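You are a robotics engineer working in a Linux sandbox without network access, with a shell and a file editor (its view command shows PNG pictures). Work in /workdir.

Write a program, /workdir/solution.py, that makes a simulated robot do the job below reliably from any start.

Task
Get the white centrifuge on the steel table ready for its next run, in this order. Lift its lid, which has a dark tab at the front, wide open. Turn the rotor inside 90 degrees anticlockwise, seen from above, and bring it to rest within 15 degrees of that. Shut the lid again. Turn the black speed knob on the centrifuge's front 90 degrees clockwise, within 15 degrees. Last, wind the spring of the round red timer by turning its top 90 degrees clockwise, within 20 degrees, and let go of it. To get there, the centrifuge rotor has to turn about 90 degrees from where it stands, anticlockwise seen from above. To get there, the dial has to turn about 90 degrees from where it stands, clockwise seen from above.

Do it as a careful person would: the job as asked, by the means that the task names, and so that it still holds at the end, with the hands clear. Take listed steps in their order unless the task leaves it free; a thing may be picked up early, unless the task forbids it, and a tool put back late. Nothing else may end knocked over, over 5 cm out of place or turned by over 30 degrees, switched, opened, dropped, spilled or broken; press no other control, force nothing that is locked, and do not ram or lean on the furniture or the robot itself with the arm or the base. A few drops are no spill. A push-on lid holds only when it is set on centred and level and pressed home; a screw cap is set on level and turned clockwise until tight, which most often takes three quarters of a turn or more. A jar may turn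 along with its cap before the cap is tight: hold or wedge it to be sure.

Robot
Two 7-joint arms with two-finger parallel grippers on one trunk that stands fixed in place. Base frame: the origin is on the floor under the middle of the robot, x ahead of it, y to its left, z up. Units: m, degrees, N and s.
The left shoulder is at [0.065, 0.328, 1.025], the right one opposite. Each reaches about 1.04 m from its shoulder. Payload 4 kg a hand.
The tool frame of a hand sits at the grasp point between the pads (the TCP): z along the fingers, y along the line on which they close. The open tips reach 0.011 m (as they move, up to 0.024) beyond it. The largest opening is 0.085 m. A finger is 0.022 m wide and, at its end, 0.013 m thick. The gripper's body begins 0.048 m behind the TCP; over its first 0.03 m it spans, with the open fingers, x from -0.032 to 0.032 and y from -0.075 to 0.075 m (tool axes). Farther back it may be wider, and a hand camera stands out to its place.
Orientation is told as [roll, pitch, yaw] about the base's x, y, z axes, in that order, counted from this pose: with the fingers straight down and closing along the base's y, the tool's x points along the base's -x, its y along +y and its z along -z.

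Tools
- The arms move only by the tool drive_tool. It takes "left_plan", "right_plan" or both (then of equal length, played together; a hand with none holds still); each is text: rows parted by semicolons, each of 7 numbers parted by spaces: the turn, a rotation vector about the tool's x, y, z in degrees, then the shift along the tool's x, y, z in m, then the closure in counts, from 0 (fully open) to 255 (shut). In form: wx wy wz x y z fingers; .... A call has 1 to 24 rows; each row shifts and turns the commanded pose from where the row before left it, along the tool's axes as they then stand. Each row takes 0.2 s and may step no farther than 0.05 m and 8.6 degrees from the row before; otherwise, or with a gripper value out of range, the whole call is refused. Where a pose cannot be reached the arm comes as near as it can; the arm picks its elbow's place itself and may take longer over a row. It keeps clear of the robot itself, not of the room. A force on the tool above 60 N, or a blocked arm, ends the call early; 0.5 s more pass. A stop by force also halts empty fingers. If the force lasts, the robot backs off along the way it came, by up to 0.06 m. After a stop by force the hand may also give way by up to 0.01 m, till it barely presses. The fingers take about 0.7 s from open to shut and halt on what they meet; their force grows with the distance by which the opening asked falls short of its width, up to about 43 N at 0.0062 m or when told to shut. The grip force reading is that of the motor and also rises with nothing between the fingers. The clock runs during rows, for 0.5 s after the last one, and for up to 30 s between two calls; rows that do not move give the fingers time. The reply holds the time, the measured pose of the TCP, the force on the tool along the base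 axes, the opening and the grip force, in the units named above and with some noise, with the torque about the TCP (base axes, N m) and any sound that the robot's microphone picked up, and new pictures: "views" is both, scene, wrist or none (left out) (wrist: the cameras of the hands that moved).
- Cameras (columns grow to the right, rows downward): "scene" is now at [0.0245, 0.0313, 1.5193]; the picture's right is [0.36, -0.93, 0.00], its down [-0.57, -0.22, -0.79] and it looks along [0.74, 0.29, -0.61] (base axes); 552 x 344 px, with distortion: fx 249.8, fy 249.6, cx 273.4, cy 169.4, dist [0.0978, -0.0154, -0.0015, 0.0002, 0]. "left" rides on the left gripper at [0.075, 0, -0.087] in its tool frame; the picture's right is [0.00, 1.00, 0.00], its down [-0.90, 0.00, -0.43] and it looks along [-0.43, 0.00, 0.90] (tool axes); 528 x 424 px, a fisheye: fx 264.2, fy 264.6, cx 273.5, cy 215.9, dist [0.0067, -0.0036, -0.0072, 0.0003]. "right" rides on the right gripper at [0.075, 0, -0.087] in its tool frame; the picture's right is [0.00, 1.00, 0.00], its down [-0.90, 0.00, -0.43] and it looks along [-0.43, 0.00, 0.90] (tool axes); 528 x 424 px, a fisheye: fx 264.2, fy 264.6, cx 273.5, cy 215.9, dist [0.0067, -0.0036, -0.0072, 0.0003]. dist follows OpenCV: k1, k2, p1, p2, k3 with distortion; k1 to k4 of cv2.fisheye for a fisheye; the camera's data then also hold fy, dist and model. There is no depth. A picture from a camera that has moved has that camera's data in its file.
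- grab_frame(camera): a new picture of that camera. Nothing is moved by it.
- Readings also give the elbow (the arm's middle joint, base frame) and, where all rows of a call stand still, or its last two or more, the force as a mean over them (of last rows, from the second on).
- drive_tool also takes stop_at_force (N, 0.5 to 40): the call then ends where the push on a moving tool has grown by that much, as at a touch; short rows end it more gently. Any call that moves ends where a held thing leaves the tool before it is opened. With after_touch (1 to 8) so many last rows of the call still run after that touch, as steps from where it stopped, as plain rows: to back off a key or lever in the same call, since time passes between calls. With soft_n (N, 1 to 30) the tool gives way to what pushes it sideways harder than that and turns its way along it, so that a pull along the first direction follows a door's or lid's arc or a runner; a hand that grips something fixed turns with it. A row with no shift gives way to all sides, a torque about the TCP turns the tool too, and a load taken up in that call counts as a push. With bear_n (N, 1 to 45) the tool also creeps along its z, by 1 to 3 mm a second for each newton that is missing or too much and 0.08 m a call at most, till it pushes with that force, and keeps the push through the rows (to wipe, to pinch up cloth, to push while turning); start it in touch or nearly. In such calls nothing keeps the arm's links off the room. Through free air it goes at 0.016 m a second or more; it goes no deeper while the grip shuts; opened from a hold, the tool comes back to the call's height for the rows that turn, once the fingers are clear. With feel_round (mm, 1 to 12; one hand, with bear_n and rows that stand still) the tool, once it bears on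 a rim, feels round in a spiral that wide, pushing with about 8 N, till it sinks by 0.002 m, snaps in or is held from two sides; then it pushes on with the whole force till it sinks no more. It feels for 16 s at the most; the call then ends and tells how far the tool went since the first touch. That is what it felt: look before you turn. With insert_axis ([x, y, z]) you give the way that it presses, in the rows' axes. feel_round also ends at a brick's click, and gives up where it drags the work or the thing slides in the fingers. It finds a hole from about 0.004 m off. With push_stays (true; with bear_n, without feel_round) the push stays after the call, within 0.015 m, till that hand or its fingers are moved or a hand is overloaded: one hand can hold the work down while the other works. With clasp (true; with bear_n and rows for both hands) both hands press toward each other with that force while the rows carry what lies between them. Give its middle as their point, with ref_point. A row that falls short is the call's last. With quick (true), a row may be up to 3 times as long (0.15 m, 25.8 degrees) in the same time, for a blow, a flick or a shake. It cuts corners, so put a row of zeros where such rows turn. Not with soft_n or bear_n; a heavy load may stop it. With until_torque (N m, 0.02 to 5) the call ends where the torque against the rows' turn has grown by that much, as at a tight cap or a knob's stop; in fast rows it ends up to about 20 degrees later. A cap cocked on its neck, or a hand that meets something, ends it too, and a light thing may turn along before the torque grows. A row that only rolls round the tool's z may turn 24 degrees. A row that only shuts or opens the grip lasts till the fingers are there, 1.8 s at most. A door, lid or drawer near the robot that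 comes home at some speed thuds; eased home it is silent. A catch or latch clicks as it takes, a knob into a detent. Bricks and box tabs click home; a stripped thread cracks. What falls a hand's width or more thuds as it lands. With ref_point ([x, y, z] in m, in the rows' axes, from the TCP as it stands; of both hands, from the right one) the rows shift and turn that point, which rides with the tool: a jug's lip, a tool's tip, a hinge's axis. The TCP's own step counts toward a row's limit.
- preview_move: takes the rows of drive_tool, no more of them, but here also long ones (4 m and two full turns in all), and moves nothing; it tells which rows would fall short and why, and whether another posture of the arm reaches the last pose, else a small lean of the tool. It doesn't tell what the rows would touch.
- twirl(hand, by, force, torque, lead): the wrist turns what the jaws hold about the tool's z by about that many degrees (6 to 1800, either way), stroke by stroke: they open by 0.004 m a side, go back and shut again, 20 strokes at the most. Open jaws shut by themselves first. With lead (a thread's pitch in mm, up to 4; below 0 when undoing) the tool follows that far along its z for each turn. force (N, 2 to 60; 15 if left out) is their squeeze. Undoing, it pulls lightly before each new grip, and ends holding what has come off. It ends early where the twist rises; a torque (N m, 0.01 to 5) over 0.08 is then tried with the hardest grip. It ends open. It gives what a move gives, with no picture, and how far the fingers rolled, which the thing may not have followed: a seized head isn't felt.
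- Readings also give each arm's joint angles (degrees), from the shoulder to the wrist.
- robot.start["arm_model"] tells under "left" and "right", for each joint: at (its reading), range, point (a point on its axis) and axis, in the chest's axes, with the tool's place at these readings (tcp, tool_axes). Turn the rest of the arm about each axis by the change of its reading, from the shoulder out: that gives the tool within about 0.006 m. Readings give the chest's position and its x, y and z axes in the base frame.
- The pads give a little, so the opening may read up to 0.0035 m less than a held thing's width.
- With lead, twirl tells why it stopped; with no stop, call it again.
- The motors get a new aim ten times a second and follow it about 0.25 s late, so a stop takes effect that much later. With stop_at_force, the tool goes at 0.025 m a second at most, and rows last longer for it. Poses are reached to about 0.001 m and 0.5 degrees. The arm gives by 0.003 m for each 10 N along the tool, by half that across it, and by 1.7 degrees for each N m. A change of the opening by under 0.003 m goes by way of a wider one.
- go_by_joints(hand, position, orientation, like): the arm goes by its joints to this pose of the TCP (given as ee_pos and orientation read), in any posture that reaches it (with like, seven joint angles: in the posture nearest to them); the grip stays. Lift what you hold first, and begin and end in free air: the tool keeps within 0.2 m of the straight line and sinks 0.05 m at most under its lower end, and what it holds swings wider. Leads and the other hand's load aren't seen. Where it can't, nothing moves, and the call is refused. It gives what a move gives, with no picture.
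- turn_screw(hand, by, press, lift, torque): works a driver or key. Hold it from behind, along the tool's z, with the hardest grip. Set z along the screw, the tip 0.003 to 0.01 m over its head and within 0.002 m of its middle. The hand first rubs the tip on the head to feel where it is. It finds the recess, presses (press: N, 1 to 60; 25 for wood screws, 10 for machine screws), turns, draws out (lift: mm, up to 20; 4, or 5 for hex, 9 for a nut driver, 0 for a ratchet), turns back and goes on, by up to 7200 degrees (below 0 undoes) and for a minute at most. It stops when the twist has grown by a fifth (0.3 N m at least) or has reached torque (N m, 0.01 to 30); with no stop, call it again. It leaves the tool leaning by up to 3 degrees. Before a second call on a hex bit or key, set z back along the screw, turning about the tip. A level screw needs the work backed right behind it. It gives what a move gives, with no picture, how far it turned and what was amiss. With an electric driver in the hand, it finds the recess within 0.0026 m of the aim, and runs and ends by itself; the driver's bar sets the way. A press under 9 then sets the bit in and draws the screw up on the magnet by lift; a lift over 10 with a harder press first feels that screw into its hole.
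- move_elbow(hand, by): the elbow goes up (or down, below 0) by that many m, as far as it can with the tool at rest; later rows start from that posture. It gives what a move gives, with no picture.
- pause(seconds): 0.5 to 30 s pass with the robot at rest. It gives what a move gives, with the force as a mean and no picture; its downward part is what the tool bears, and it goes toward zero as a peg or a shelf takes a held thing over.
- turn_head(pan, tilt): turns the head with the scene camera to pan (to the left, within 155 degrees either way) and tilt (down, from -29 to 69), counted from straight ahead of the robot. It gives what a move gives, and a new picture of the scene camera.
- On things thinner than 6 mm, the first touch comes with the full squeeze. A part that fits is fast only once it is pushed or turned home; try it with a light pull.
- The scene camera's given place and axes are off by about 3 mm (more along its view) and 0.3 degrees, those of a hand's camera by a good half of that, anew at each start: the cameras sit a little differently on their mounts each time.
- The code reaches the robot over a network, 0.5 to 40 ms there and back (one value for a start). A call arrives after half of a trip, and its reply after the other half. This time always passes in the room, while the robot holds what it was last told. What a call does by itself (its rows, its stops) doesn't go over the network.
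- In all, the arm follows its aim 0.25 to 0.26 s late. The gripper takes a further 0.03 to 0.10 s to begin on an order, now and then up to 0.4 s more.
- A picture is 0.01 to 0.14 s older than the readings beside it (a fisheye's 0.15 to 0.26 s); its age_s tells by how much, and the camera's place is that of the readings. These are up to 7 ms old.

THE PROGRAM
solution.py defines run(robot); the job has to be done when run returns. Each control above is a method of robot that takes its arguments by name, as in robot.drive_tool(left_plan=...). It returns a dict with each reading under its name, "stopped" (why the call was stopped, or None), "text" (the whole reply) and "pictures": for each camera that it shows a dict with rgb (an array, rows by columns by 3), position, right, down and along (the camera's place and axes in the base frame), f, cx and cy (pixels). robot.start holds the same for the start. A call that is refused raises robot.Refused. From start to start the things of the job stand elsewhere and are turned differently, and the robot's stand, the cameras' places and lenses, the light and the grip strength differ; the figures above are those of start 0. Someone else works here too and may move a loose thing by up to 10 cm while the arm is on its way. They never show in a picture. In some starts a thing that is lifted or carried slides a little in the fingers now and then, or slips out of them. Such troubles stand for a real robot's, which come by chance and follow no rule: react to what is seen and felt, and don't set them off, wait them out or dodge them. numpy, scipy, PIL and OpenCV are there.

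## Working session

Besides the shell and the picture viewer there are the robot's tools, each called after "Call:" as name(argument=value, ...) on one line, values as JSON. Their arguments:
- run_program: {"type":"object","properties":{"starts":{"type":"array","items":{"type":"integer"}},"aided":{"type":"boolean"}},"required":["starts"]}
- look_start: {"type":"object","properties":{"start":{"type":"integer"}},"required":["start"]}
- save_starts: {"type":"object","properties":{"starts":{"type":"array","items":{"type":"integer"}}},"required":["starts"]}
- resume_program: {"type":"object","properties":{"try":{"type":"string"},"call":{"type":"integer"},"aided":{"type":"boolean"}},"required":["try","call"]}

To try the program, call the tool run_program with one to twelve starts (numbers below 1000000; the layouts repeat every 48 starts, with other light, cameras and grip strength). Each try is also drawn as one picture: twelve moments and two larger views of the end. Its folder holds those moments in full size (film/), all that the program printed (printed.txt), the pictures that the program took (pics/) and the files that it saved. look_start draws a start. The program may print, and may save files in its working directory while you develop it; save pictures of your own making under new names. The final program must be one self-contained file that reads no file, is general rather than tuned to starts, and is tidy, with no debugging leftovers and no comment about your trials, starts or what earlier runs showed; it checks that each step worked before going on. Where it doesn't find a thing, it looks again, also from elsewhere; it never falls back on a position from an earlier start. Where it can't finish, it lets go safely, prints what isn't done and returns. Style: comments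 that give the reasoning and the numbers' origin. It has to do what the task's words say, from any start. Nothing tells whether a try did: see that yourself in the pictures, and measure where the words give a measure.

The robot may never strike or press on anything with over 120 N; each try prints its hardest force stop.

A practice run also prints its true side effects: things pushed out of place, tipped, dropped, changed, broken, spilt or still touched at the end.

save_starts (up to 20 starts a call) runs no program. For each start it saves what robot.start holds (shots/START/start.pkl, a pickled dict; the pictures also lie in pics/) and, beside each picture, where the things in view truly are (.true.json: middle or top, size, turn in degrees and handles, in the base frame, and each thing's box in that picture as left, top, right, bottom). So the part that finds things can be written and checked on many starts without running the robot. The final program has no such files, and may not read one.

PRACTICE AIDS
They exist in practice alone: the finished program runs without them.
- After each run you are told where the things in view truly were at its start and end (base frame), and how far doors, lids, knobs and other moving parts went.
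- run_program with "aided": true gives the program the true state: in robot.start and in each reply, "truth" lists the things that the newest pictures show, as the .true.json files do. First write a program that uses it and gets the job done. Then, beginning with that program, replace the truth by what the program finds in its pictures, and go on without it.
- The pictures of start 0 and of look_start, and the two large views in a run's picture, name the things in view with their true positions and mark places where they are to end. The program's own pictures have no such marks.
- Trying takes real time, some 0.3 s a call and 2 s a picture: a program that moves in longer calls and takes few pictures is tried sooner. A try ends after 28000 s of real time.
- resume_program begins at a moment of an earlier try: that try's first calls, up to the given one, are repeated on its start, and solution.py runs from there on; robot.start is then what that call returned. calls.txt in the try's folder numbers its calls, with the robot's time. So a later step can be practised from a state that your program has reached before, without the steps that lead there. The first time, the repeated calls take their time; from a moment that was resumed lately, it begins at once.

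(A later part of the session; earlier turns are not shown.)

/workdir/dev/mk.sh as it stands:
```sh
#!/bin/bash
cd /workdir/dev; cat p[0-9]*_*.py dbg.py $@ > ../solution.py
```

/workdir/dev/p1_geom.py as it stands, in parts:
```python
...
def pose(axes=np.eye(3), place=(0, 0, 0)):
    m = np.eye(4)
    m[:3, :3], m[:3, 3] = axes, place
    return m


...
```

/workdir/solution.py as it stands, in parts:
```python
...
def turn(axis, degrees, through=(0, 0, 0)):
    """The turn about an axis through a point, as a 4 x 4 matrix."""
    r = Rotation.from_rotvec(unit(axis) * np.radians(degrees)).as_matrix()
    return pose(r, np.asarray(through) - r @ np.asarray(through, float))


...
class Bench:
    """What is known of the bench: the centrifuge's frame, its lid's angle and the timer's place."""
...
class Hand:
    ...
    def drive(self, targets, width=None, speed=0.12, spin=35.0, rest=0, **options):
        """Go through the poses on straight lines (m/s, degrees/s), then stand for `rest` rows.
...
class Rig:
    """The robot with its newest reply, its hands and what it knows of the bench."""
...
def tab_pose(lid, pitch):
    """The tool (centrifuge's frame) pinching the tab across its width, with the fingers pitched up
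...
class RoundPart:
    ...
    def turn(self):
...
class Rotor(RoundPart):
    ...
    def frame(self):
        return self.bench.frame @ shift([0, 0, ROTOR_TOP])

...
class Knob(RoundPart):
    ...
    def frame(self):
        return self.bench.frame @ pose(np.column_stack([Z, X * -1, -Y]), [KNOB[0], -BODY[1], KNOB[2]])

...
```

Call:
run_program(starts=[0,3,4,5], aided=true)

```text
start 0: the program crashed; ended at 61 s after 25 calls; force stops 1, the hardest at 60 N; side effects: centrifuge lid is still touched; picture: runs/018_start0/film.png
truly, at the start (base frame, m): centrifuge lid middle [0.671, 0.176, 1.076], turned to -0.0 degrees (shut 0.0, open 100.0); centrifuge speed knob middle [0.587, 0.05, 0.932], turned to 0.0 degrees (shut 0.0, open 270.0); dial middle [0.572, -0.039, 0.948], turned to 0.0 degrees (shut 0.0, open 355.0); centrifuge middle [0.673, 0.178, 0.98], turned -45.0 degrees; lab timer middle [0.572, -0.039, 0.917], turned 169.0 degrees
truly, at the end (base frame, m): centrifuge lid middle [0.671, 0.177, 1.076], turned to -0.0 degrees (shut 0.0, open 100.0); centrifuge speed knob middle [0.588, 0.05, 0.932], turned to 0.0 degrees (shut 0.0, open 270.0); dial middle [0.572, -0.039, 0.948], turned to 0.0 degrees (shut 0.0, open 355.0); centrifuge power button middle [0.63, 0.016, 0.926], slid to -0.0 (shut 0.0, open 0.002); lab timer middle [0.572, -0.039, 0.917], turned 169.0 degrees; centrifuge middle [0.673, 0.179, 0.98], turned -45.0 degrees
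truly, parts that move: centrifuge lid turns from 0 (shut) to 100 (open) degrees: -0 at the start, -0 to 95.4 on the way, -0 at the end; centrifuge speed knob turns from 0 (shut) to 270 (open) degrees: 0 at the start, 0 to 0 on the way, 0 at the end; dial turns from 0 (shut) to 355 (open) degrees: 0 at the start, 0 to 0 on the way, 0 at the end; centrifuge power button slides from 0 (shut) to 2 (open) mm: -0 at the start, -0 to -0 on the way, -0 at the end
72, -0.039], 169.0, 0)}
#19 dr l t36 [  -1.1 -163.8  180.1] F [0.7 0.3 0.3] M [-0.02  0.01  0.01] w85.2 g0 [72, 38, 42, 70, 21, 75, -88]  {'lid': -0.0, 'knob': 0.0, 'dial': 0.0, 'timer': ([0.572, -0.039], 169.0, 0)}
#20 dr l t37 [  -0.3 -163.9  180.8] F [ 4.2 -1.   0.6] M [-0.    0.68  0.77] w70.0 g43 [73, 38, 42, 71, 22, 74, -89]  {'lid': -0.0, 'knob': 0.0, 'dial': 0.0, 'timer': ([0.572, -0.039], 169.0, 0)}
#21 dr l t43 [  0.2 -32.  415. ] F [ 1.5 -4.3  3. ] M [-0.11 -0.04 -0.07] w70.0 g43 [61, 37, 47, 44, 34, 83, -68]  {'lid': 55.9, 'knob': 0.0, 'dial': 0.0, 'timer': ([0.572, -0.039], 169.0, 0)}
#22 dr l t47 [ -0.6 158.8 457.5] F [-0.8 -0.5 -0.6] M [-0.17 -0.28  0.91] w70.0 g43 [37, 42, 44, 31, 29, 70, -57]  stopped in row 17 (left hand): the force on the tool passed its limit at 60 N (the readings are from after the stop); the commanded pose is now the measured one {'lid': 95.4, 'knob': 0.0, 'dial': 0.0, 'timer': ([0.572, -0.039], 169.0, 0)}
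#23 dr l t52 [ -0.2  -7.9 428.8] F [-3.  -1.1 -1. ] M [-0.08 -0.02  0.5 ] w70.0 g42 [58, 38, 47, 42, 34, 82, -66]  {'lid': 61.1, 'knob': 0.0, 'dial': 0.0, 'timer': ([0.572, -0.039], 169.0, 0)}
#24 dr l t57 [   0.3 -138.7  289.5] F [-3.8  1.1 -0.4] M [ 0.08 -0.16 -0.11] w70.0 g43 [73, 37, 44, 60, 30, 83, -83]  {'lid': 22.1, 'knob': 0.0, 'dial': 0.0, 'timer': ([0.572, -0.039], 169.0, 0)}
#25 dr l t61 [   0.4 -161.9  182.7] F [-0.4  6.9  1.1] M [ 0.37 -0.35 -0.41] w70.0 g43 [72, 38, 40, 70, 23, 75, -90]  heard: thud {'lid': -0.0, 'knob': 0.0, 'dial': 0.0, 'timer': ([0.572, -0.039], 169.0, 0)}
Traceback (most recent call last):
  File "solution.py", line 830, in run
    open_lid(rig);print('FRAME',(np.linalg.inv(C0)@b.frame)[:3,3]*1e3)
    ~~~~~~~~^^^^^
  File "solution.py", line 571, in open_lid
    swing_lid(hand, bench, option)  # the last 2 degrees it leans back by itself
    ~~~~~~~~~^^^^^^^^^^^^^^^^^^^^^
  File "solution.py", line 546, in swing_lid
    hand.drive(arc, speed=0.09)
    ~~~~~~~~~~^^^^^^^^^^^^^^^^^
  File "solution.py", line 346, in drive
    raise Trouble(reply["stopped"] or f"the {self.side} arm fell short")
<run_path>.Trouble: stopped in row 17 (left hand): the force on the tool passed its limit at 60 N (the readings are from after the stop); the commanded pose is now the measured one

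start 3: the program crashed; ended at 327 s after 200 calls; force stops 0; side effects: none; picture: runs/018_start3/film.png
truly, at the start (base frame, m): centrifuge lid middle [0.707, 0.141, 1.076], turned to -0.0 degrees (shut 0.0, open 100.0); centrifuge speed knob middle [0.623, 0.015, 0.932], turned to 0.0 degrees (shut 0.0, open 270.0); dial middle [0.939, -0.396, 0.948], turned to 0.0 degrees (shut 0.0, open 355.0); centrifuge middle [0.709, 0.143, 0.98], turned -45.0 degrees
truly, at the end (base frame, m): centrifuge lid middle [0.707, 0.141, 1.076], turned to -0.0 degrees (shut 0.0, open 100.0); centrifuge speed knob middle [0.623, 0.014, 0.932], turned to 90.2 degrees (shut 0.0, open 270.0); dial middle [0.95, -0.392, 0.948], turned to 23.4 degrees (shut 0.0, open 355.0); lab timer middle [0.95, -0.392, 0.917], turned 110.0 degrees; lab balance tare button middle [1.069, -0.36, 0.961], slid to -0.0 (shut 0.0, open 0.002); waste bottle middle [1.11, -0.544, 0.988], turned -45.0 degrees; bottle cap middle [1.11, -0.544, 1.069], turned -45.0 degrees; balance pan middle [1.111, -0.232, 0.993], turned -45.0 degrees; lab balance side door middle [1.182, -0.305, 1.092], slid to 0.0 (shut 0.0, open 0.108); stirrer plate heat dial middle [1.25, -0.595, 0.95], turned to 270.0 degrees (shut 270.0, open 0.0); centrifuge middle [0.708, 0.143, 0.98], turned -45.0 degrees
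truly, parts that move: centrifuge lid turns from 0 (shut) to 100 (open) degrees: -0 at the start, -0 to 100 on the way, -0 at the end; centrifuge speed knob turns from 0 (shut) to 270 (open) degrees: 0 at the start, 0 to 90.2 on the way, 90.2 at the end; dial turns from 0 (shut) to 355 (open) degrees: 0 at the start, 0 to 31.8 on the way, 23.4 at the end; centrifuge power button slides from 0 (shut) to 2 (open) mm: -0 at the start, -0 to -0 on the way, -0 at the end; centrifuge rotor turns from 0 (shut) to 180 (open) degrees: -0 at the start, -0 to 89.5 on the way, 89.5 at the end; lab balance side door slides from 0 (shut) to 108 (open) mm: 0 at the start, 0 to 0 on the way, 0 at the end; lab balance tare button slides from 0 (shut) to 2 (open) mm: -0 at the start, -0 to -0 on the way, -0 at the end; stirrer plate heat dial turns from 270 (shut) to 0 (open) degrees: 270 at the start, 270 to 270 on the way, 270 at the end
 -218.4   46.6] F [-0.1  0.6 -0.1] M [0.01 0.01 0.01] w85.3 g0 [-2, 57, 18, 62, 94, -25, 84]  {'lid': -0.0, 'knob': 90.2, 'dial': 24.9, 'timer': ([0.948, -0.393], 132.0, 0)}
#190 dr r t313 [ 525.3 -255.8  118.2] F [-0.6 -0.9  0.1] M [ 0.01  0.01 -0.02] w85.3 g0 [-8, 51, 19, 61, 103, -42, 82]  {'lid': -0.0, 'knob': 90.2, 'dial': 24.7, 'timer': ([0.948, -0.393], 132.0, 0)}
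#191 pause {'seconds': 0.5} {'lid': -0.0, 'knob': 90.2, 'dial': 24.6, 'timer': ([0.948, -0.393], 132.0, 0)}
#192 snap right {'lid': -0.0, 'knob': 90.2, 'dial': 24.6, 'timer': ([0.948, -0.393], 132.0, 0)}
#193 dr r t315 [ 537.  -250.8   69.6] F [-0.6  1.   0.6] M [-0.06 -0.04 -0.01] w85.3 g0 [-14, 61, 16, 47, 104, -54, 87]  {'lid': -0.0, 'knob': 90.2, 'dial': 24.5, 'timer': ([0.948, -0.393], 132.0, 0)}
#194 dr r t318 [ 545.5 -218.9   47.7] F [-1.5 -0.1  0.3] M [0.02 0.01 0.02] w85.3 g0 [-12, 66, 17, 40, 104, -53, 82]  {'lid': -0.0, 'knob': 90.2, 'dial': 24.2, 'timer': ([0.948, -0.393], 132.0, 0)}
#195 dr r t320 [ 544.7 -218.2   47.8] F [-0.3 -0.  -0.1] M [ 0.01 -0.02 -0.01] w61.8 g20 [-12, 66, 17, 40, 104, -53, 83]  {'lid': -0.0, 'knob': 90.2, 'dial': 24.1, 'timer': ([0.948, -0.392], 133.0, 0)}
#196 dr r t324 [ 542.6 -215.7   47.4] F [-0.1  0.8  9.5] M [0.06 0.   0.  ] w61.8 g20 [-2, 57, 16, 62, 93, -24, 86]  {'lid': -0.0, 'knob': 90.2, 'dial': 23.9, 'timer': ([0.95, -0.392], 110.0, 0)}
#197 dr r t325 [ 542.6 -215.8   47.3] F [-0.3  0.1 -0.3] M [-0.01 -0.01  0.02] w85.3 g0 [-2, 57, 16, 62, 92, -24, 86]  {'lid': -0.0, 'knob': 90.2, 'dial': 23.7, 'timer': ([0.95, -0.392], 110.0, 0)}
#198 dr r t326 [ 525.6 -256.7  117.8] F [-0.1  1.7  0.3] M [ 0.01 -0.08 -0.05] w85.3 g0 [-7, 51, 19, 60, 104, -42, 81]  {'lid': -0.0, 'knob': 90.2, 'dial': 23.5, 'timer': ([0.95, -0.392], 110.0, 0)}
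#199 pause {'seconds': 0.5} {'lid': -0.0, 'knob': 90.2, 'dial': 23.4, 'timer': ([0.95, -0.392], 110.0, 0)}
#200 snap right {'lid': -0.0, 'knob': 90.2, 'dial': 23.4, 'timer': ([0.95, -0.392], 110.0, 0)}
Traceback (most recent call last):
  File "solution.py", line 837, in run
    Timer(rig).turn();go_home(rig)
    ~~~~~~~~~~~~~~~^^
  File "solution.py", line 674, in turn
    raise Trouble(f"the {self.name} has turned by {abs(self.turned):.0f} degrees")
<run_path>.Trouble: the timer has turned by 23 degrees

start 4: the program ran to its end; ended at 270 s after 180 calls; force stops 0; side effects: none; picture: runs/018_start4/film.png
truly, at the start (base frame, m): centrifuge lid middle [0.549, -0.35, 1.076], turned to -0.0 degrees (shut 0.0, open 100.0); centrifuge speed knob middle [0.401, -0.38, 0.932], turned to 0.0 degrees (shut 0.0, open 270.0); dial middle [0.338, -0.32, 0.948], turned to 0.0 degrees (shut 0.0, open 355.0); lab timer middle [0.338, -0.32, 0.917], turned -69.0 degrees; centrifuge power button middle [0.407, -0.434, 0.926], slid to -0.0 (shut 0.0, open 0.002); centrifuge middle [0.552, -0.35, 0.98], turned -90.0 degrees
truly, at the end (base frame, m): centrifuge lid middle [0.549, -0.35, 1.076], turned to -0.0 degrees (shut 0.0, open 100.0); centrifuge speed knob middle [0.401, -0.38, 0.932], turned to 90.6 degrees (shut 0.0, open 270.0); dial middle [0.341, -0.324, 0.948], turned to 90.8 degrees (shut 0.0, open 355.0); lab timer middle [0.341, -0.324, 0.917], turned -70.0 degrees; centrifuge power button middle [0.407, -0.434, 0.926], slid to -0.0 (shut 0.0, open 0.002); centrifuge middle [0.552, -0.35, 0.98], turned -90.0 degrees
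truly, parts that move: centrifuge lid turns from 0 (shut) to 100 (open) degrees: -0 at the start, -0 to 100 on the way, -0 at the end; centrifuge speed knob turns from 0 (shut) to 270 (open) degrees: 0 at the start, 0 to 90.6 on the way, 90.6 at the end; dial turns from 0 (shut) to 355 (open) degrees: 0 at the start, 0 to 91.8 on the way, 90.8 at the end; centrifuge power button slides from 0 (shut) to 2 (open) mm: -0 at the start, -0 to -0 on the way, -0 at the end; centrifuge rotor turns from 0 (shut) to 180 (open) degrees: -0 at the start, -0.7 to 90.7 on the way, 90.7 at the end
nob': 90.6, 'dial': 75.1, 'timer': ([0.341, -0.324], -69.0, 0)}
#167 dr r t252 [ -27.3 -226.3  148.6] F [0.3 0.6 0.1] M [-0.01  0.01 -0.01] w85.2 g0 [-62, 52, -136, 120, 49, 98, 102]  {'lid': -0.0, 'knob': 90.6, 'dial': 74.9, 'timer': ([0.341, -0.324], -69.0, 0)}
#168 pause {'seconds': 0.5} {'lid': -0.0, 'knob': 90.6, 'dial': 74.8, 'timer': ([0.341, -0.324], -69.0, 0)}
#169 snap right {'lid': -0.0, 'knob': 90.6, 'dial': 74.8, 'timer': ([0.341, -0.324], -69.0, 0)}
#170 dr r t254 [ -24.5 -222.8   94.4] F [-0.2  0.5 -0.5] M [ 0.    0.   -0.02] w85.2 g0 [-59, 59, -133, 128, 54, 95, 105]  {'lid': -0.0, 'knob': 90.6, 'dial': 74.7, 'timer': ([0.341, -0.324], -69.0, 0)}
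#171 dr r t256 [ -25.9 -213.5   54.6] F [-0.4  1.   0.4] M [0.02 0.01 0.02] w85.2 g0 [-57, 62, -127, 132, 60, 91, 103]  {'lid': -0.0, 'knob': 90.6, 'dial': 74.5, 'timer': ([0.341, -0.324], -69.0, 0)}
#172 dr r t258 [ -26.  -213.4   54.8] F [-1.2 -0.6  0. ] M [ 0.02 -0.02  0.03] w61.3 g19 [-57, 62, -127, 132, 60, 91, 103]  {'lid': -0.0, 'knob': 90.6, 'dial': 74.4, 'timer': ([0.341, -0.324], -69.0, 0)}
#173 dr r t262 [ -26.9 -213.1   54.6] F [ 1.1 -1.7 10.2] M [-0.1  -0.02  0.01] w61.3 g20 [-57, 55, -122, 132, 59, 87, 86]  {'lid': -0.0, 'knob': 90.6, 'dial': 91.8, 'timer': ([0.341, -0.324], -70.0, 0)}
#174 dr r t263 [ -26.6 -213.1   54.6] F [-0.6 -0.5 -0.3] M [ 0.01  0.05 -0.03] w85.2 g0 [-57, 55, -122, 132, 59, 87, 86]  {'lid': -0.0, 'knob': 90.6, 'dial': 91.6, 'timer': ([0.341, -0.324], -70.0, 0)}
#175 dr r t265 [ -25.2 -226.9  149.9] F [-0.4 -0.6 -0.3] M [-0.05  0.   -0.02] w85.2 g0 [-61, 53, -137, 120, 49, 100, 101]  {'lid': -0.0, 'knob': 90.6, 'dial': 91.4, 'timer': ([0.341, -0.324], -70.0, 0)}
#176 pause {'seconds': 0.5} {'lid': -0.0, 'knob': 90.6, 'dial': 91.3, 'timer': ([0.341, -0.324], -70.0, 0)}
#177 snap right {'lid': -0.0, 'knob': 90.6, 'dial': 91.3, 'timer': ([0.341, -0.324], -70.0, 0)}
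#178 dr r t266 [ -25.3 -226.7  149.7] F [ 0.2 -1.2  0.2] M [ 0.02 -0.02  0.01] w85.2 g0 [-61, 53, -137, 120, 49, 100, 100]  {'lid': -0.0, 'knob': 90.6, 'dial': 91.2, 'timer': ([0.341, -0.324], -70.0, 0)}
#179 go r t268 [ -23.3 -220.4  180.4] F [-0.2  0.   0.3] M [-0.05  0.01  0.03] w85.2 g0 [-64, 40, -120, 105, 38, 98, 124] dq1 {'lid': -0.0, 'knob': 90.6, 'dial': 91.0, 'timer': ([0.341, -0.324], -70.0, 0)}
#180 go r t270 [ -14.9 -178.9  229.5] F [0.8 0.3 0. ] M [-0.01 -0.03  0.  ] w85.2 g0 [-69, 26, -103, 90, 26, 96, 148] dq1 {'lid': -0.0, 'knob': 90.6, 'dial': 90.8, 'timer': ([0.341, -0.324], -70.0, 0)}

start 5: the program crashed; ended at 332 s after 207 calls; force stops 0; side effects: none; picture: runs/018_start5/film.png
truly, at the start (base frame, m): centrifuge lid middle [0.707, 0.07, 1.076], turned to -0.0 degrees (shut 0.0, open 100.0); centrifuge speed knob middle [0.623, -0.056, 0.932], turned to 0.0 degrees (shut 0.0, open 270.0); dial middle [0.854, -0.253, 0.948], turned to 0.0 degrees (shut 0.0, open 355.0)
truly, at the end (base frame, m): centrifuge lid middle [0.707, 0.07, 1.076], turned to -0.0 degrees (shut 0.0, open 100.0); centrifuge speed knob middle [0.623, -0.056, 0.932], turned to 89.7 degrees (shut 0.0, open 270.0); dial middle [0.861, -0.253, 0.948], turned to 26.5 degrees (shut 0.0, open 355.0); lab timer middle [0.861, -0.253, 0.917], turned 160.0 degrees; balance pan middle [1.111, -0.303, 0.993], turned -45.0 degrees; centrifuge middle [0.709, 0.072, 0.98], turned -45.0 degrees; lab balance side door middle [1.182, -0.376, 1.092], slid to 0.0 (shut 0.0, open 0.108)
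truly, parts that move: centrifuge lid turns from 0 (shut) to 100 (open) degrees: -0 at the start, -0 to 100 on the way, -0 at the end; centrifuge speed knob turns from 0 (shut) to 270 (open) degrees: 0 at the start, 0 to 89.7 on the way, 89.7 at the end; dial turns from 0 (shut) to 355 (open) degrees: 0 at the start, 0 to 29.9 on the way, 26.5 at the end; centrifuge power button slides from 0 (shut) to 2 (open) mm: -0 at the start, -0 to -0 on the way, -0 at the end; centrifuge rotor turns from 0 (shut) to 180 (open) degrees: -0 at the start, -0.6 to 95.2 on the way, 91 at the end; lab balance side door slides from 0 (shut) to 108 (open) mm: 0 at the start, 0 to 0 on the way, 0 at the end
125.8   51.8] F [-0.4  0.1  0.2] M [0.03 0.01 0.  ] w85.2 g0 [29, 64, 67, 46, 123, -64, 2]  {'lid': -0.0, 'knob': 89.7, 'dial': 26.7, 'timer': ([0.86, -0.253], -179.0, 0)}
#197 dr r t318 [ 315.8 -145.5  138.6] F [-0.7  0.6 -0.6] M [0.01 0.01 0.01] w85.2 g0 [27, 55, 65, 45, 124, -71, 14]  {'lid': -0.0, 'knob': 89.7, 'dial': 26.6, 'timer': ([0.86, -0.253], -179.0, 0)}
#198 pause {'seconds': 0.5} {'lid': -0.0, 'knob': 89.7, 'dial': 26.5, 'timer': ([0.86, -0.253], -179.0, 0)}
#199 snap right {'lid': -0.0, 'knob': 89.7, 'dial': 26.5, 'timer': ([0.86, -0.253], -179.0, 0)}
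#200 dr r t320 [ 321.9 -143.9   84.7] F [ 0.4 -0.4  0.4] M [-0.01 -0.01 -0.01] w85.2 g0 [24, 56, 59, 52, 120, -65, 32]  {'lid': -0.0, 'knob': 89.7, 'dial': 26.3, 'timer': ([0.86, -0.253], -179.0, 0)}
#201 dr r t323 [ 333.8 -127.7   49.9] F [-0.1 -0.4  0.2] M [-0.03  0.03  0.02] w85.2 g0 [23, 60, 58, 48, 118, -63, 31]  {'lid': -0.0, 'knob': 89.7, 'dial': 26.1, 'timer': ([0.86, -0.253], -179.0, 0)}
#202 dr r t324 [ 333.9 -127.8   49.9] F [-0.3 -0.3  0.4] M [0.01 0.   0.07] w62.0 g19 [22, 60, 58, 48, 118, -63, 31]  {'lid': -0.0, 'knob': 89.7, 'dial': 26.2, 'timer': ([0.86, -0.253], -179.0, 0)}
#203 dr r t328 [ 333.1 -125.6   49.2] F [ 2.1 -0.1 11.4] M [-0.04 -0.02  0.06] w62.0 g19 [29, 64, 67, 47, 123, -62, 3]  {'lid': -0.0, 'knob': 89.7, 'dial': 27.0, 'timer': ([0.861, -0.253], 160.0, 0)}
#204 dr r t329 [ 333.  -125.5   49.1] F [-0.6 -0.8  0.4] M [-0.03 -0.    0.02] w85.0 g0 [29, 64, 67, 47, 123, -62, 3]  {'lid': -0.0, 'knob': 89.7, 'dial': 26.8, 'timer': ([0.861, -0.253], 160.0, 0)}
#205 dr r t331 [ 316.7 -144.3  139.2] F [ 1.2  0.2 -0.7] M [ 0.01 -0.04  0.  ] w85.0 g0 [26, 55, 65, 43, 125, -72, 14]  {'lid': -0.0, 'knob': 89.7, 'dial': 26.6, 'timer': ([0.861, -0.253], 160.0, 0)}
#206 pause {'seconds': 0.5} {'lid': -0.0, 'knob': 89.7, 'dial': 26.5, 'timer': ([0.861, -0.253], 160.0, 0)}
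#207 snap right {'lid': -0.0, 'knob': 89.7, 'dial': 26.5, 'timer': ([0.861, -0.253], 160.0, 0)}
Traceback (most recent call last):
  File "solution.py", line 837, in run
    Timer(rig).turn();go_home(rig)
    ~~~~~~~~~~~~~~~^^
  File "solution.py", line 674, in turn
    raise Trouble(f"the {self.name} has turned by {abs(self.turned):.0f} degrees")
<run_path>.Trouble: the timer has turned by 26 degrees
```

```bash
cd /workdir/runs; for s in 0 3 4 5; do echo == $s; grep -E 'FRAME|PLAN' 018_start$s/printed.txt; done; cat > /workdir/dev/log.sh <<'E'
#!/bin/bash
# log.sh file from to
sed -n "$2,$3p" $1/printed.txt | grep -v -E 'snap|pause' | sed -e 's/the commanded pose.*{/{/' -e "s/'//g" -e 's/stopped in row/STOP/' -e 's/(left hand): the force on the tool//' -e 's/(right hand): the force on the tool//' | cut -c1-${4:-230}
E
chmod +x /workdir/dev/log.sh; /workdir/dev/log.sh 018_start0 1 26 200;  grep -A22 'PLAN the timer' 018_start5/printed.txt | grep -v -E 'snap|pause' | cut -c1-220
```

```text
== 0
PLAN the lid's tab left [-45, -30, -23, -15] 30 options 20.8s cost 1.2
    open_lid(rig);print('FRAME',(np.linalg.inv(C0)@b.frame)[:3,3]*1e3)
== 3
PLAN the lid's tab left [-45, -24, -14, -3] 30 options 19.4s cost 1.9
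FRAME [-0.1414 -0.3445 -0.101 ]
PLAN the rotor left (22, 180, 1) 136 options 6.5s cost 0.4
PLAN the lid's tab left [-2, -13, -23, -43] 30 options 8.6s cost 1.9
FRAME [-0.1414 -0.3445 -0.101 ]
PLAN the speed knob left (53, 16, -1) 38 options 12.7s cost 1.1
PLAN the timer right (58, 200, 1) 53 options 10.1s cost 0.7
== 4
PLAN the lid's tab right [-45, -38, -34, -30] 30 options 9.1s cost 0.4
FRAME [ 0.     -0.0987  0.0987]
PLAN the rotor right (0, 160, 1) 136 options 11.3s cost 0.0
PLAN the lid's tab right [-30, -34, -37, -44] 30 options 5.5s cost 0.4
FRAME [ 0.1    -0.0987  0.0987]
PLAN the timer right (15, 140, 1) 57 options 8.3s cost 0.2
PLAN the speed knob right (62, -24, -1) 6 options 9.7s cost 2.4
PLAN the timer right (15, 140, 1) 57 options 6.4s cost 0.2
PLAN the timer right (15, 180, 1) 42 options 4.5s cost 0.2
== 5
PLAN the lid's tab right [-35, -19, -11, -3] 30 options 11.9s cost 1.5
FRAME [ 0.5657  0.4133 -0.0029]
PLAN the rotor right (30, 260, -1) 136 options 6.4s cost 2.3
PLAN the lid's tab right [-2, -8, -13, -24] 30 options 6.3s cost 1.0
FRAME [ 0.3536  0.4133 -0.0029]
PLAN the speed knob right (47, -8, -1) 38 options 15.8s cost 0.9
PLAN the timer right (30, 180, 1) 131 options 14.4s cost 0.1
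#1 go l t4 [-314.1 -117.4  259.4] F [-0.3 -1.  -0.7] M [ 0.04  0.04 -0.03] w85.2 g0 [103, -23, 65, 90, 26, 99, 106] dq0 {lid: -0.0, knob: 0.0, dial: 0.0, timer: ([0.572, -0.039], 169.0, 0)}
#2 go l t7 [-298.3 -137.7  278.7] F [-0.   0.8  0.2] M [ 0.01  0.01 -0.03] w85.2 g0 [95, -13, 62, 87, 21, 98, 73] dq3 {lid: -0.0, knob: 0.0, dial: 0.0, timer: ([0.572, -0.039], 169.0, 0)}
#3 go l t9 [-275.3 -157.7  286.6] F [-0.5  0.6 -0.7] M [0.01 0.01 0.  ] w85.2 g0 [95, -6, 62, 85, 20, 99, 35] dq1 {lid: -0.0, knob: 0.0, dial: 0.0, timer: ([0.572, -0.039], 169.0, 0)}
#4 go l t12 [-247.3 -175.4  281.6] F [-0.8 -0.   0.4] M [ 0.01  0.02 -0.01] w85.2 g0 [91, 4, 61, 83, 16, 98, 0] dq1 {lid: -0.0, knob: 0.0, dial: 0.0, timer: ([0.572, -0.039], 169.0, 0)}
#5 go l t14 [-216.2 -188.   264. ] F [ 0.   0.  -0.1] M [ 0.04 -0.04 -0.03] w85.2 g0 [84, 13, 58, 80, 12, 98, -35] dq0 {lid: -0.0, knob: 0.0, dial: 0.0, timer: ([0.572, -0.039], 169.0, 0)}
#6 go l t17 [-184.8 -193.5  233.1] F [ 0.1 -0.5 -0.7] M [-0.01  0.02  0.  ] w85.2 g0 [78, 22, 55, 77, 8, 97, -70] dq0 {lid: -0.0, knob: 0.0, dial: 0.0, timer: ([0.572, -0.039], 169.0, 0)}
#7 go l t18 [-156.8 -197.   227.8] F [-0.8 -0.6 -0.3] M [ 0.01  0.01 -0.03] w85.2 g0 [76, 27, 54, 73, 7, 97, -80] dq1 {lid: -0.0, knob: 0.0, dial: 0.0, timer: ([0.572, -0.039], 169.0, 0)}
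#8 go l t20 [  -0.  -227.3  244.6] F [-0.4  0.5  0.6] M [-0.01 -0.01  0.04] w85.2 g0 [77, 38, 43, 58, 20, 89, -86] dq0 {lid: -0.0, knob: 0.0, dial: 0.0, timer: ([0.572, -0.039], 169.0, 0)}
#9 dr l t20 [  -0.  -227.3  244.6] F [ 0.6 -0.4  0.7] M [ 0.02 -0.01  0.03] w85.2 g0 [77, 38, 43, 58, 20, 89, -86]  {lid: -0.0, knob: 0.0, dial: 0.0, timer: ([0.572, -0.039], 169.0, 0)}
PLAN the lids tab left [-45, -30, -23, -15] 30 options 20.8s cost 1.2
#12 dr l t24 [   0.  -122.6  216.3] F [ 0.1 -0.8  0.9] M [ 0.01 -0.04  0.02] w85.2 g0 [68, 37, 43, 66, 21, 76, -82]  {lid: -0.0, knob: 0.0, dial: 0.0, timer: ([0.572, -0.039], 169.0, 0)}
#13 dr l t26 [   0.4 -122.8  205.5] F [ 0.4 -0.3  0.8] M [-0.01 -0.01  0.  ] w85.2 g0 [68, 37, 42, 67, 21, 75, -83]  STOP 12  changed by as much as was asked; {lid: -0.0, knob: 0.0, dial: 0.0, timer: 
#14 dr l t27 [  -0.2 -123.5  245.6] F [ 1.   1.  -1.2] M [0.02 0.02 0.05] w85.2 g0 [67, 36, 42, 61, 20, 81, -79]  {lid: -0.0, knob: 0.0, dial: 0.0, timer: ([0.572, -0.039], 169.0, 0)}
#15 dr l t29 [  -0.8 -168.9  178.2] F [ 0.7  0.3 -0.2] M [0.01 0.02 0.03] w85.2 g0 [73, 38, 42, 70, 21, 75, -89]  {lid: -0.0, knob: 0.0, dial: 0.0, timer: ([0.572, -0.039], 169.0, 0)}
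#16 dr l t32 [   0.  -158.1  178. ] F [-0.1 -0.4  0.2] M [-0.01  0.01 -0.03] w85.2 g0 [72, 38, 42, 70, 21, 74, -88]  STOP 11  changed by as much as was asked; {lid: -0.0, knob: 0.0, dial: 0.0, timer: 
#17 dr l t33 [  -0.8 -198.6  178.5] F [ 0.4 -0.2 -0.1] M [ 0.01 -0.01 -0.02] w85.2 g0 [76, 39, 42, 69, 21, 78, -91]  {lid: -0.0, knob: 0.0, dial: 0.0, timer: ([0.572, -0.039], 169.0, 0)}
#18 dr l t34 [  -1.6 -184.4  201.7] F [ 0.  -0.3 -0.3] M [-0.03 -0.   -0.03] w85.2 g0 [74, 37, 42, 67, 21, 79, -88]  {lid: -0.0, knob: 0.0, dial: 0.0, timer: ([0.572, -0.039], 169.0, 0)}
#19 dr l t36 [  -1.1 -163.8  180.1] F [0.7 0.3 0.3] M [-0.02  0.01  0.01] w85.2 g0 [72, 38, 42, 70, 21, 75, -88]  {lid: -0.0, knob: 0.0, dial: 0.0, timer: ([0.572, -0.039], 169.0, 0)}
#20 dr l t37 [  -0.3 -163.9  180.8] F [ 4.2 -1.   0.6] M [-0.    0.68  0.77] w70.0 g43 [73, 38, 42, 71, 22, 74, -89]  {lid: -0.0, knob: 0.0, dial: 0.0, timer: ([0.572, -0.039], 169.0, 0)}
#21 dr l t43 [  0.2 -32.  415. ] F [ 1.5 -4.3  3. ] M [-0.11 -0.04 -0.07] w70.0 g43 [61, 37, 47, 44, 34, 83, -68]  {lid: 55.9, knob: 0.0, dial: 0.0, timer: ([0.572, -0.039], 169.0, 0)}
#22 dr l t47 [ -0.6 158.8 457.5] F [-0.8 -0.5 -0.6] M [-0.17 -0.28  0.91] w70.0 g43 [37, 42, 44, 31, 29, 70, -57]  STOP 17  passed its limit at 60 N (the readings are from after the stop); {lid: 95.4,
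#23 dr l t52 [ -0.2  -7.9 428.8] F [-3.  -1.1 -1. ] M [-0.08 -0.02  0.5 ] w70.0 g42 [58, 38, 47, 42, 34, 82, -66]  {lid: 61.1, knob: 0.0, dial: 0.0, timer: ([0.572, -0.039], 169.0, 0)}
#24 dr l t57 [   0.3 -138.7  289.5] F [-3.8  1.1 -0.4] M [ 0.08 -0.16 -0.11] w70.0 g43 [73, 37, 44, 60, 30, 83, -83]  {lid: 22.1, knob: 0.0, dial: 0.0, timer: ([0.572, -0.039], 169.0, 0)}
#25 dr l t61 [   0.4 -161.9  182.7] F [-0.4  6.9  1.1] M [ 0.37 -0.35 -0.41] w70.0 g43 [72, 38, 40, 70, 23, 75, -90]  heard: thud {lid: -0.0, knob: 0.0, dial: 0.0, timer: ([0.572, -0.039], 169.0, 0)}
PLAN the timer right (30, 180, 1) 131 options 14.4s cost 0.1
#125 dr r t203 [ 311.8 -147.7  148.4] F [-0.1 -0.6 -0.6] M [ 0.02 -0.04 -0.03] w85.4 g0 [28, 54, 68, 47, 122, -71, 16]  {'lid': -0.0, 'knob': 89.7, 'dial': 0.0, 'timer': ([0.854, -0.253], 45.0, 0)}
#128 dr r t205 [ 320.5 -148.4   94.6] F [-0.5 -0.2  0.9] M [ 0.02 -0.04 -0.03] w85.4 g0 [24, 55, 60, 52, 116, -67, 38]  {'lid': -0.0, 'knob': 89.7, 'dial': 0.0, 'timer': ([0.854, -0.253], 45.0, 0)}
#129 dr r t207 [ 330.2 -131.1   60.1] F [-0.4 -0.1 -0.1] M [0.01 0.01 0.  ] w85.4 g0 [22, 59, 59, 50, 115, -65, 38]  {'lid': -0.0, 'knob': 89.7, 'dial': 0.0, 'timer': ([0.854, -0.253], 45.0, 0)}
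#130 dr r t209 [ 330.1 -131.2   60.5] F [ 0.8 -0.6  0.5] M [ 0.01 -0.01 -0.03] w61.4 g20 [22, 59, 59, 50, 115, -65, 38]  {'lid': -0.0, 'knob': 89.7, 'dial': 0.0, 'timer': ([0.854, -0.253], 45.0, 0)}
#131 dr r t213 [ 328.7 -129.    60.8] F [-2.  -1.7 10.2] M [-0.06 -0.    0.02] w61.4 g20 [31, 64, 72, 47, 122, -65, -2]  {'lid': -0.0, 'knob': 89.7, 'dial': 29.5, 'timer': ([0.855, -0.253], 44.0, 0)}
#132 dr r t214 [ 328.7 -129.    60.9] F [ 0.5 -0.4  0.9] M [0.04 0.02 0.  ] w84.8 g0 [31, 64, 72, 47, 122, -65, -2]  {'lid': -0.0, 'knob': 89.7, 'dial': 29.3, 'timer': ([0.855, -0.253], 44.0, 0)}
#133 dr r t216 [ 312.5 -148.7  138.5] F [ 0.1 -0.3 -0.1] M [-0.01 -0.02 -0.01] w84.8 g0 [28, 55, 67, 48, 122, -71, 16]  {'lid': -0.0, 'knob': 89.7, 'dial': 29.1, 'timer': ([0.855, -0.253], 44.0, 0)}
#136 dr r t218 [ 321.  -148.1   85.2] F [-0.8  0.6  0.6] M [-0.04 -0.02  0.02] w84.8 g0 [23, 56, 59, 52, 117, -67, 39]  {'lid': -0.0, 'knob': 89.7, 'dial': 28.9, 'timer': ([0.855, -0.253], 44.0, 0)}
#137 dr r t220 [ 331.1 -131.4   49.3] F [0.1 0.1 0. ] M [0. 0. 0.] w84.8 g0 [22, 60, 58, 49, 115, -65, 38]  {'lid': -0.0, 'knob': 89.7, 'dial': 28.7, 'timer': ([0.855, -0.253], 44.0, 0)}
#138 dr r t222 [ 330.9 -130.6   49.7] F [0.6 0.2 0.1] M [ 0.01 -0.02  0.01] w61.9 g20 [22, 60, 58, 49, 115, -65, 38]  {'lid': -0.0, 'knob': 89.7, 'dial': 28.6, 'timer': ([0.855, -0.253], 44.0, 0)}
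#139 dr r t225 [ 330.3 -129.    49.2] F [ 1.2 -0.9 10.1] M [-0.01 -0.06  0.02] w61.9 g20 [30, 65, 71, 46, 122, -65, -3]  {'lid': -0.0, 'knob': 89.7, 'dial': 28.6, 'timer': ([0.856, -0.254], 13.0, 0)}
#140 dr r t226 [ 330.2 -129.1   49. ] F [-0.6 -0.8 -0.5] M [ 0.03 -0.01  0.  ] w85.0 g0 [30, 65, 71, 46, 122, -65, -3]  {'lid': -0.0, 'knob': 89.7, 'dial': 28.4, 'timer': ([0.856, -0.254], 13.0, 0)}
#141 dr r t228 [ 311.4 -147.   139.3] F [-0.6  0.6  0.2] M [ 0.03 -0.01 -0.03] w85.0 g0 [28, 55, 67, 47, 123, -71, 16]  {'lid': -0.0, 'knob': 89.7, 'dial': 28.2, 'timer': ([0.856, -0.254], 13.0, 0)}
#144 dr r t230 [ 322.  -147.7   84.3] F [-0.4  0.3 -0.2] M [0.03 0.   0.  ] w85.0 g0 [22, 56, 58, 52, 117, -67, 39]  {'lid': -0.0, 'knob': 89.7, 'dial': 28.0, 'timer': ([0.856, -0.254], 13.0, 0)}
#145 dr r t233 [ 331.6 -131.1   49.6] F [0.8 0.6 0.1] M [ 0.04 -0.02  0.03] w85.0 g0 [21, 60, 57, 49, 116, -65, 38]  {'lid': -0.0, 'knob': 89.7, 'dial': 27.8, 'timer': ([0.856, -0.254], 13.0, 0)}
#146 dr r t234 [ 331.8 -130.9   50.9] F [ 0.1 -1.1  1.5] M [-0.01  0.04 -0.03] w61.8 g20 [21, 60, 57, 49, 116, -65, 38]  {'lid': -0.0, 'knob': 89.7, 'dial': 27.7, 'timer': ([0.856, -0.253], 13.0, 0)}
```

View /workdir/runs/018_start0/film.png

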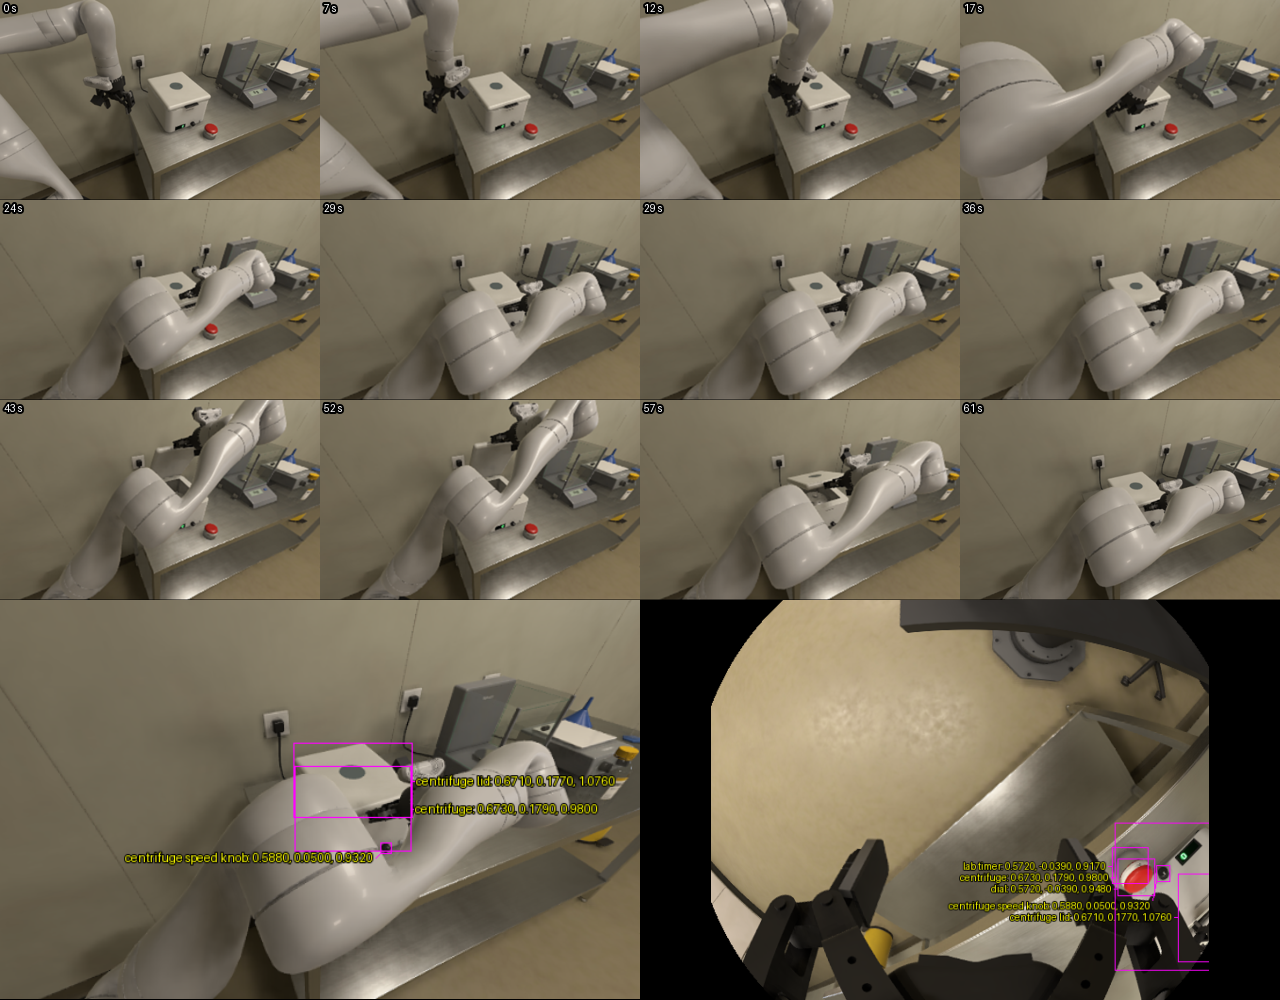

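```bash
cd /workdir/dev; sed -n 18,24p ../runs/018_start0/calls.txt | cut -c1-200; cat > e8.py <<'E'
def run(robot):
    rig=Rig(robot);b=rig.bench=Bench(turn(Z,-45));b.frame[:3,3]=[0.673,0.178,0.9];C=b.frame
    H=rig.hands[0];H.width=0.063
    lids=np.linspace(58,98,21)
    for l in lids:
        H.drive(C@tab_pose(l,np.interp(l,[0,35,100],[-45,-30,-15])),speed=0.09)
    for l in (90,80,70): H.drive(C@tab_pose(l,np.interp(l,[0,35,100],[-45,-30,-15])),speed=0.05)
    H.drive([C@tab_pose(l,np.interp(l,[0,35,100],[-45,-30,-15])) for l in np.arange(73.5,98.1,4.9)],speed=0.09)
E
sed -i 's/^cd \/workdir\/dev; cat.*/cd \/workdir\/dev; cat p[0-9]*_*.py dbg.py $@ > ..\/solution.py/' mk.sh; ./mk.sh e8.py
```

```text
18 34.0 s drive_tool
19 35.7 s drive_tool
20 37.4 s drive_tool
21 42.7 s drive_tool
22 46.8 s drive_tool
23 52.1 s drive_tool
24 57.4 s drive_tool
```

Call:
resume_program(try="018_start0", call=21, aided=true)

```text
start 0: the program ran to its end; ended at 67 s after 25 calls; force stops 0; side effects: centrifuge lid is still touched; picture: runs/019_start0/film.png
truly, at the start (base frame, m): centrifuge lid middle [0.671, 0.176, 1.076], turned to -0.0 degrees (shut 0.0, open 100.0); centrifuge speed knob middle [0.587, 0.05, 0.932], turned to 0.0 degrees (shut 0.0, open 270.0); dial middle [0.572, -0.039, 0.948], turned to 0.0 degrees (shut 0.0, open 355.0); centrifuge middle [0.673, 0.178, 0.98], turned -45.0 degrees; lab timer middle [0.572, -0.039, 0.917], turned 169.0 degrees
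truly, at the end (base frame, m): centrifuge lid middle [0.792, 0.297, 1.201], turned to 98.0 degrees (shut 0.0, open 100.0); centrifuge rotor middle [0.673, 0.178, 0.991], turned to -0.0 degrees (shut 0.0, open 180.0); centrifuge speed knob middle [0.587, 0.05, 0.932], turned to 0.0 degrees (shut 0.0, open 270.0); dial middle [0.572, -0.039, 0.948], turned to 0.0 degrees (shut 0.0, open 355.0); lab timer middle [0.572, -0.039, 0.917], turned 169.0 degrees; centrifuge middle [0.673, 0.178, 0.98], turned -45.0 degrees; centrifuge cord middle [0.811, 0.42, 0.943]
truly, parts that move: centrifuge lid turns from 0 (shut) to 100 (open) degrees: -0 at the start, -0 to 98.2 on the way, 98 at the end; centrifuge speed knob turns from 0 (shut) to 270 (open) degrees: 0 at the start, 0 to 0 on the way, 0 at the end; dial turns from 0 (shut) to 355 (open) degrees: 0 at the start, 0 to 0 on the way, 0 at the end; centrifuge rotor turns from 0 (shut) to 180 (open) degrees: -0 at the start, -0 to -0 on the way, -0 at the end
, 0)}
#13 dr l t53 [ -0.1  89.6 457.7] F [ 1.4 -0.7  3.4] M [-0.04 -0.2  -0.83] w70.0 g42 [46, 40, 46, 34, 31, 76, -59]  {'lid': 81.5, 'knob': 0.0, 'dial': 0.0, 'timer': ([0.572, -0.039], 169.0, 0)}
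#14 dr l t53 [  0.1  99.1 458.5] F [ 3.2 -0.2  2.8] M [ 0.06 -0.23 -0.65] w70.0 g42 [45, 40, 46, 34, 31, 75, -59]  {'lid': 83.4, 'knob': 0.0, 'dial': 0.0, 'timer': ([0.572, -0.039], 169.0, 0)}
#15 dr l t54 [ -0.1 109.1 459.1] F [ 2.5 -1.6  3.1] M [-0.23 -0.18 -0.13] w70.0 g43 [43, 41, 46, 33, 31, 74, -59]  {'lid': 85.4, 'knob': 0.0, 'dial': 0.0, 'timer': ([0.572, -0.039], 169.0, 0)}
#16 dr l t55 [ -0.1 119.8 459.6] F [ 3.1 -0.8  3.5] M [-0.22 -0.11 -0.09] w70.0 g43 [42, 41, 46, 33, 31, 73, -58]  {'lid': 87.6, 'knob': 0.0, 'dial': 0.0, 'timer': ([0.572, -0.039], 169.0, 0)}
#17 dr l t56 [ -0.  130.4 459.5] F [ 2.3 -1.6  3.5] M [-0.18 -0.12  0.03] w70.0 g43 [41, 42, 46, 33, 31, 72, -58]  {'lid': 89.7, 'knob': 0.0, 'dial': 0.0, 'timer': ([0.572, -0.039], 169.0, 0)}
#18 dr l t56 [ -0.2 140.4 458.9] F [ 2.1 -1.3  3. ] M [-0.16 -0.2  -0.67] w70.0 g43 [40, 42, 46, 32, 31, 71, -58]  {'lid': 91.8, 'knob': 0.0, 'dial': 0.0, 'timer': ([0.572, -0.039], 169.0, 0)}
#19 dr l t57 [ -0.2 151.3 458.2] F [3.4 0.4 2.5] M [ 0.11 -0.12 -0.22] w70.0 g43 [39, 42, 46, 32, 31, 70, -59]  {'lid': 93.9, 'knob': 0.0, 'dial': 0.0, 'timer': ([0.572, -0.039], 169.0, 0)}
#20 dr l t58 [  0.1 162.1 456.8] F [ 2.2 -0.6  2.7] M [-0.15 -0.09 -0.04] w70.0 g43 [38, 43, 45, 32, 30, 69, -59]  {'lid': 96.1, 'knob': 0.0, 'dial': 0.0, 'timer': ([0.572, -0.039], 169.0, 0)}
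#21 dr l t59 [ -0.1 172.3 455. ] F [0.1 1.3 2.4] M [ 0.   -0.2  -0.77] w70.0 g43 [37, 43, 45, 32, 30, 68, -59]  {'lid': 98.2, 'knob': 0.0, 'dial': 0.0, 'timer': ([0.572, -0.039], 169.0, 0)}
#22 dr l t60 [ -0.1 131.3 459.2] F [3.3 0.9 0.8] M [ 0.33 -0.04 -0.14] w70.0 g42 [42, 42, 46, 34, 32, 71, -60]  {'lid': 89.9, 'knob': 0.0, 'dial': 0.0, 'timer': ([0.572, -0.039], 169.0, 0)}
#23 dr l t62 [ -0.1  80.  456.3] F [2.7 0.1 3.1] M [ 0.18 -0.01  0.13] w70.0 g43 [47, 40, 46, 36, 32, 76, -61]  {'lid': 79.6, 'knob': 0.0, 'dial': 0.0, 'timer': ([0.572, -0.039], 169.0, 0)}
#24 dr l t64 [ -0.   30.4 444.2] F [ 0.6 -0.6  1.4] M [ 0.08 -0.25 -1.09] w70.0 g43 [53, 38, 47, 39, 33, 80, -63]  {'lid': 69.4, 'knob': 0.0, 'dial': 0.0, 'timer': ([0.572, -0.039], 169.0, 0)}
#25 dr l t67 [ -0.1 171.5 455.3] F [4.2 0.4 5.2] M [-0.02  0.01 -0.37] w70.0 g42 [36, 43, 45, 31, 30, 68, -58]  {'lid': 98.0, 'knob': 0.0, 'dial': 0.0, 'timer': ([0.572, -0.039], 169.0, 0)}
```

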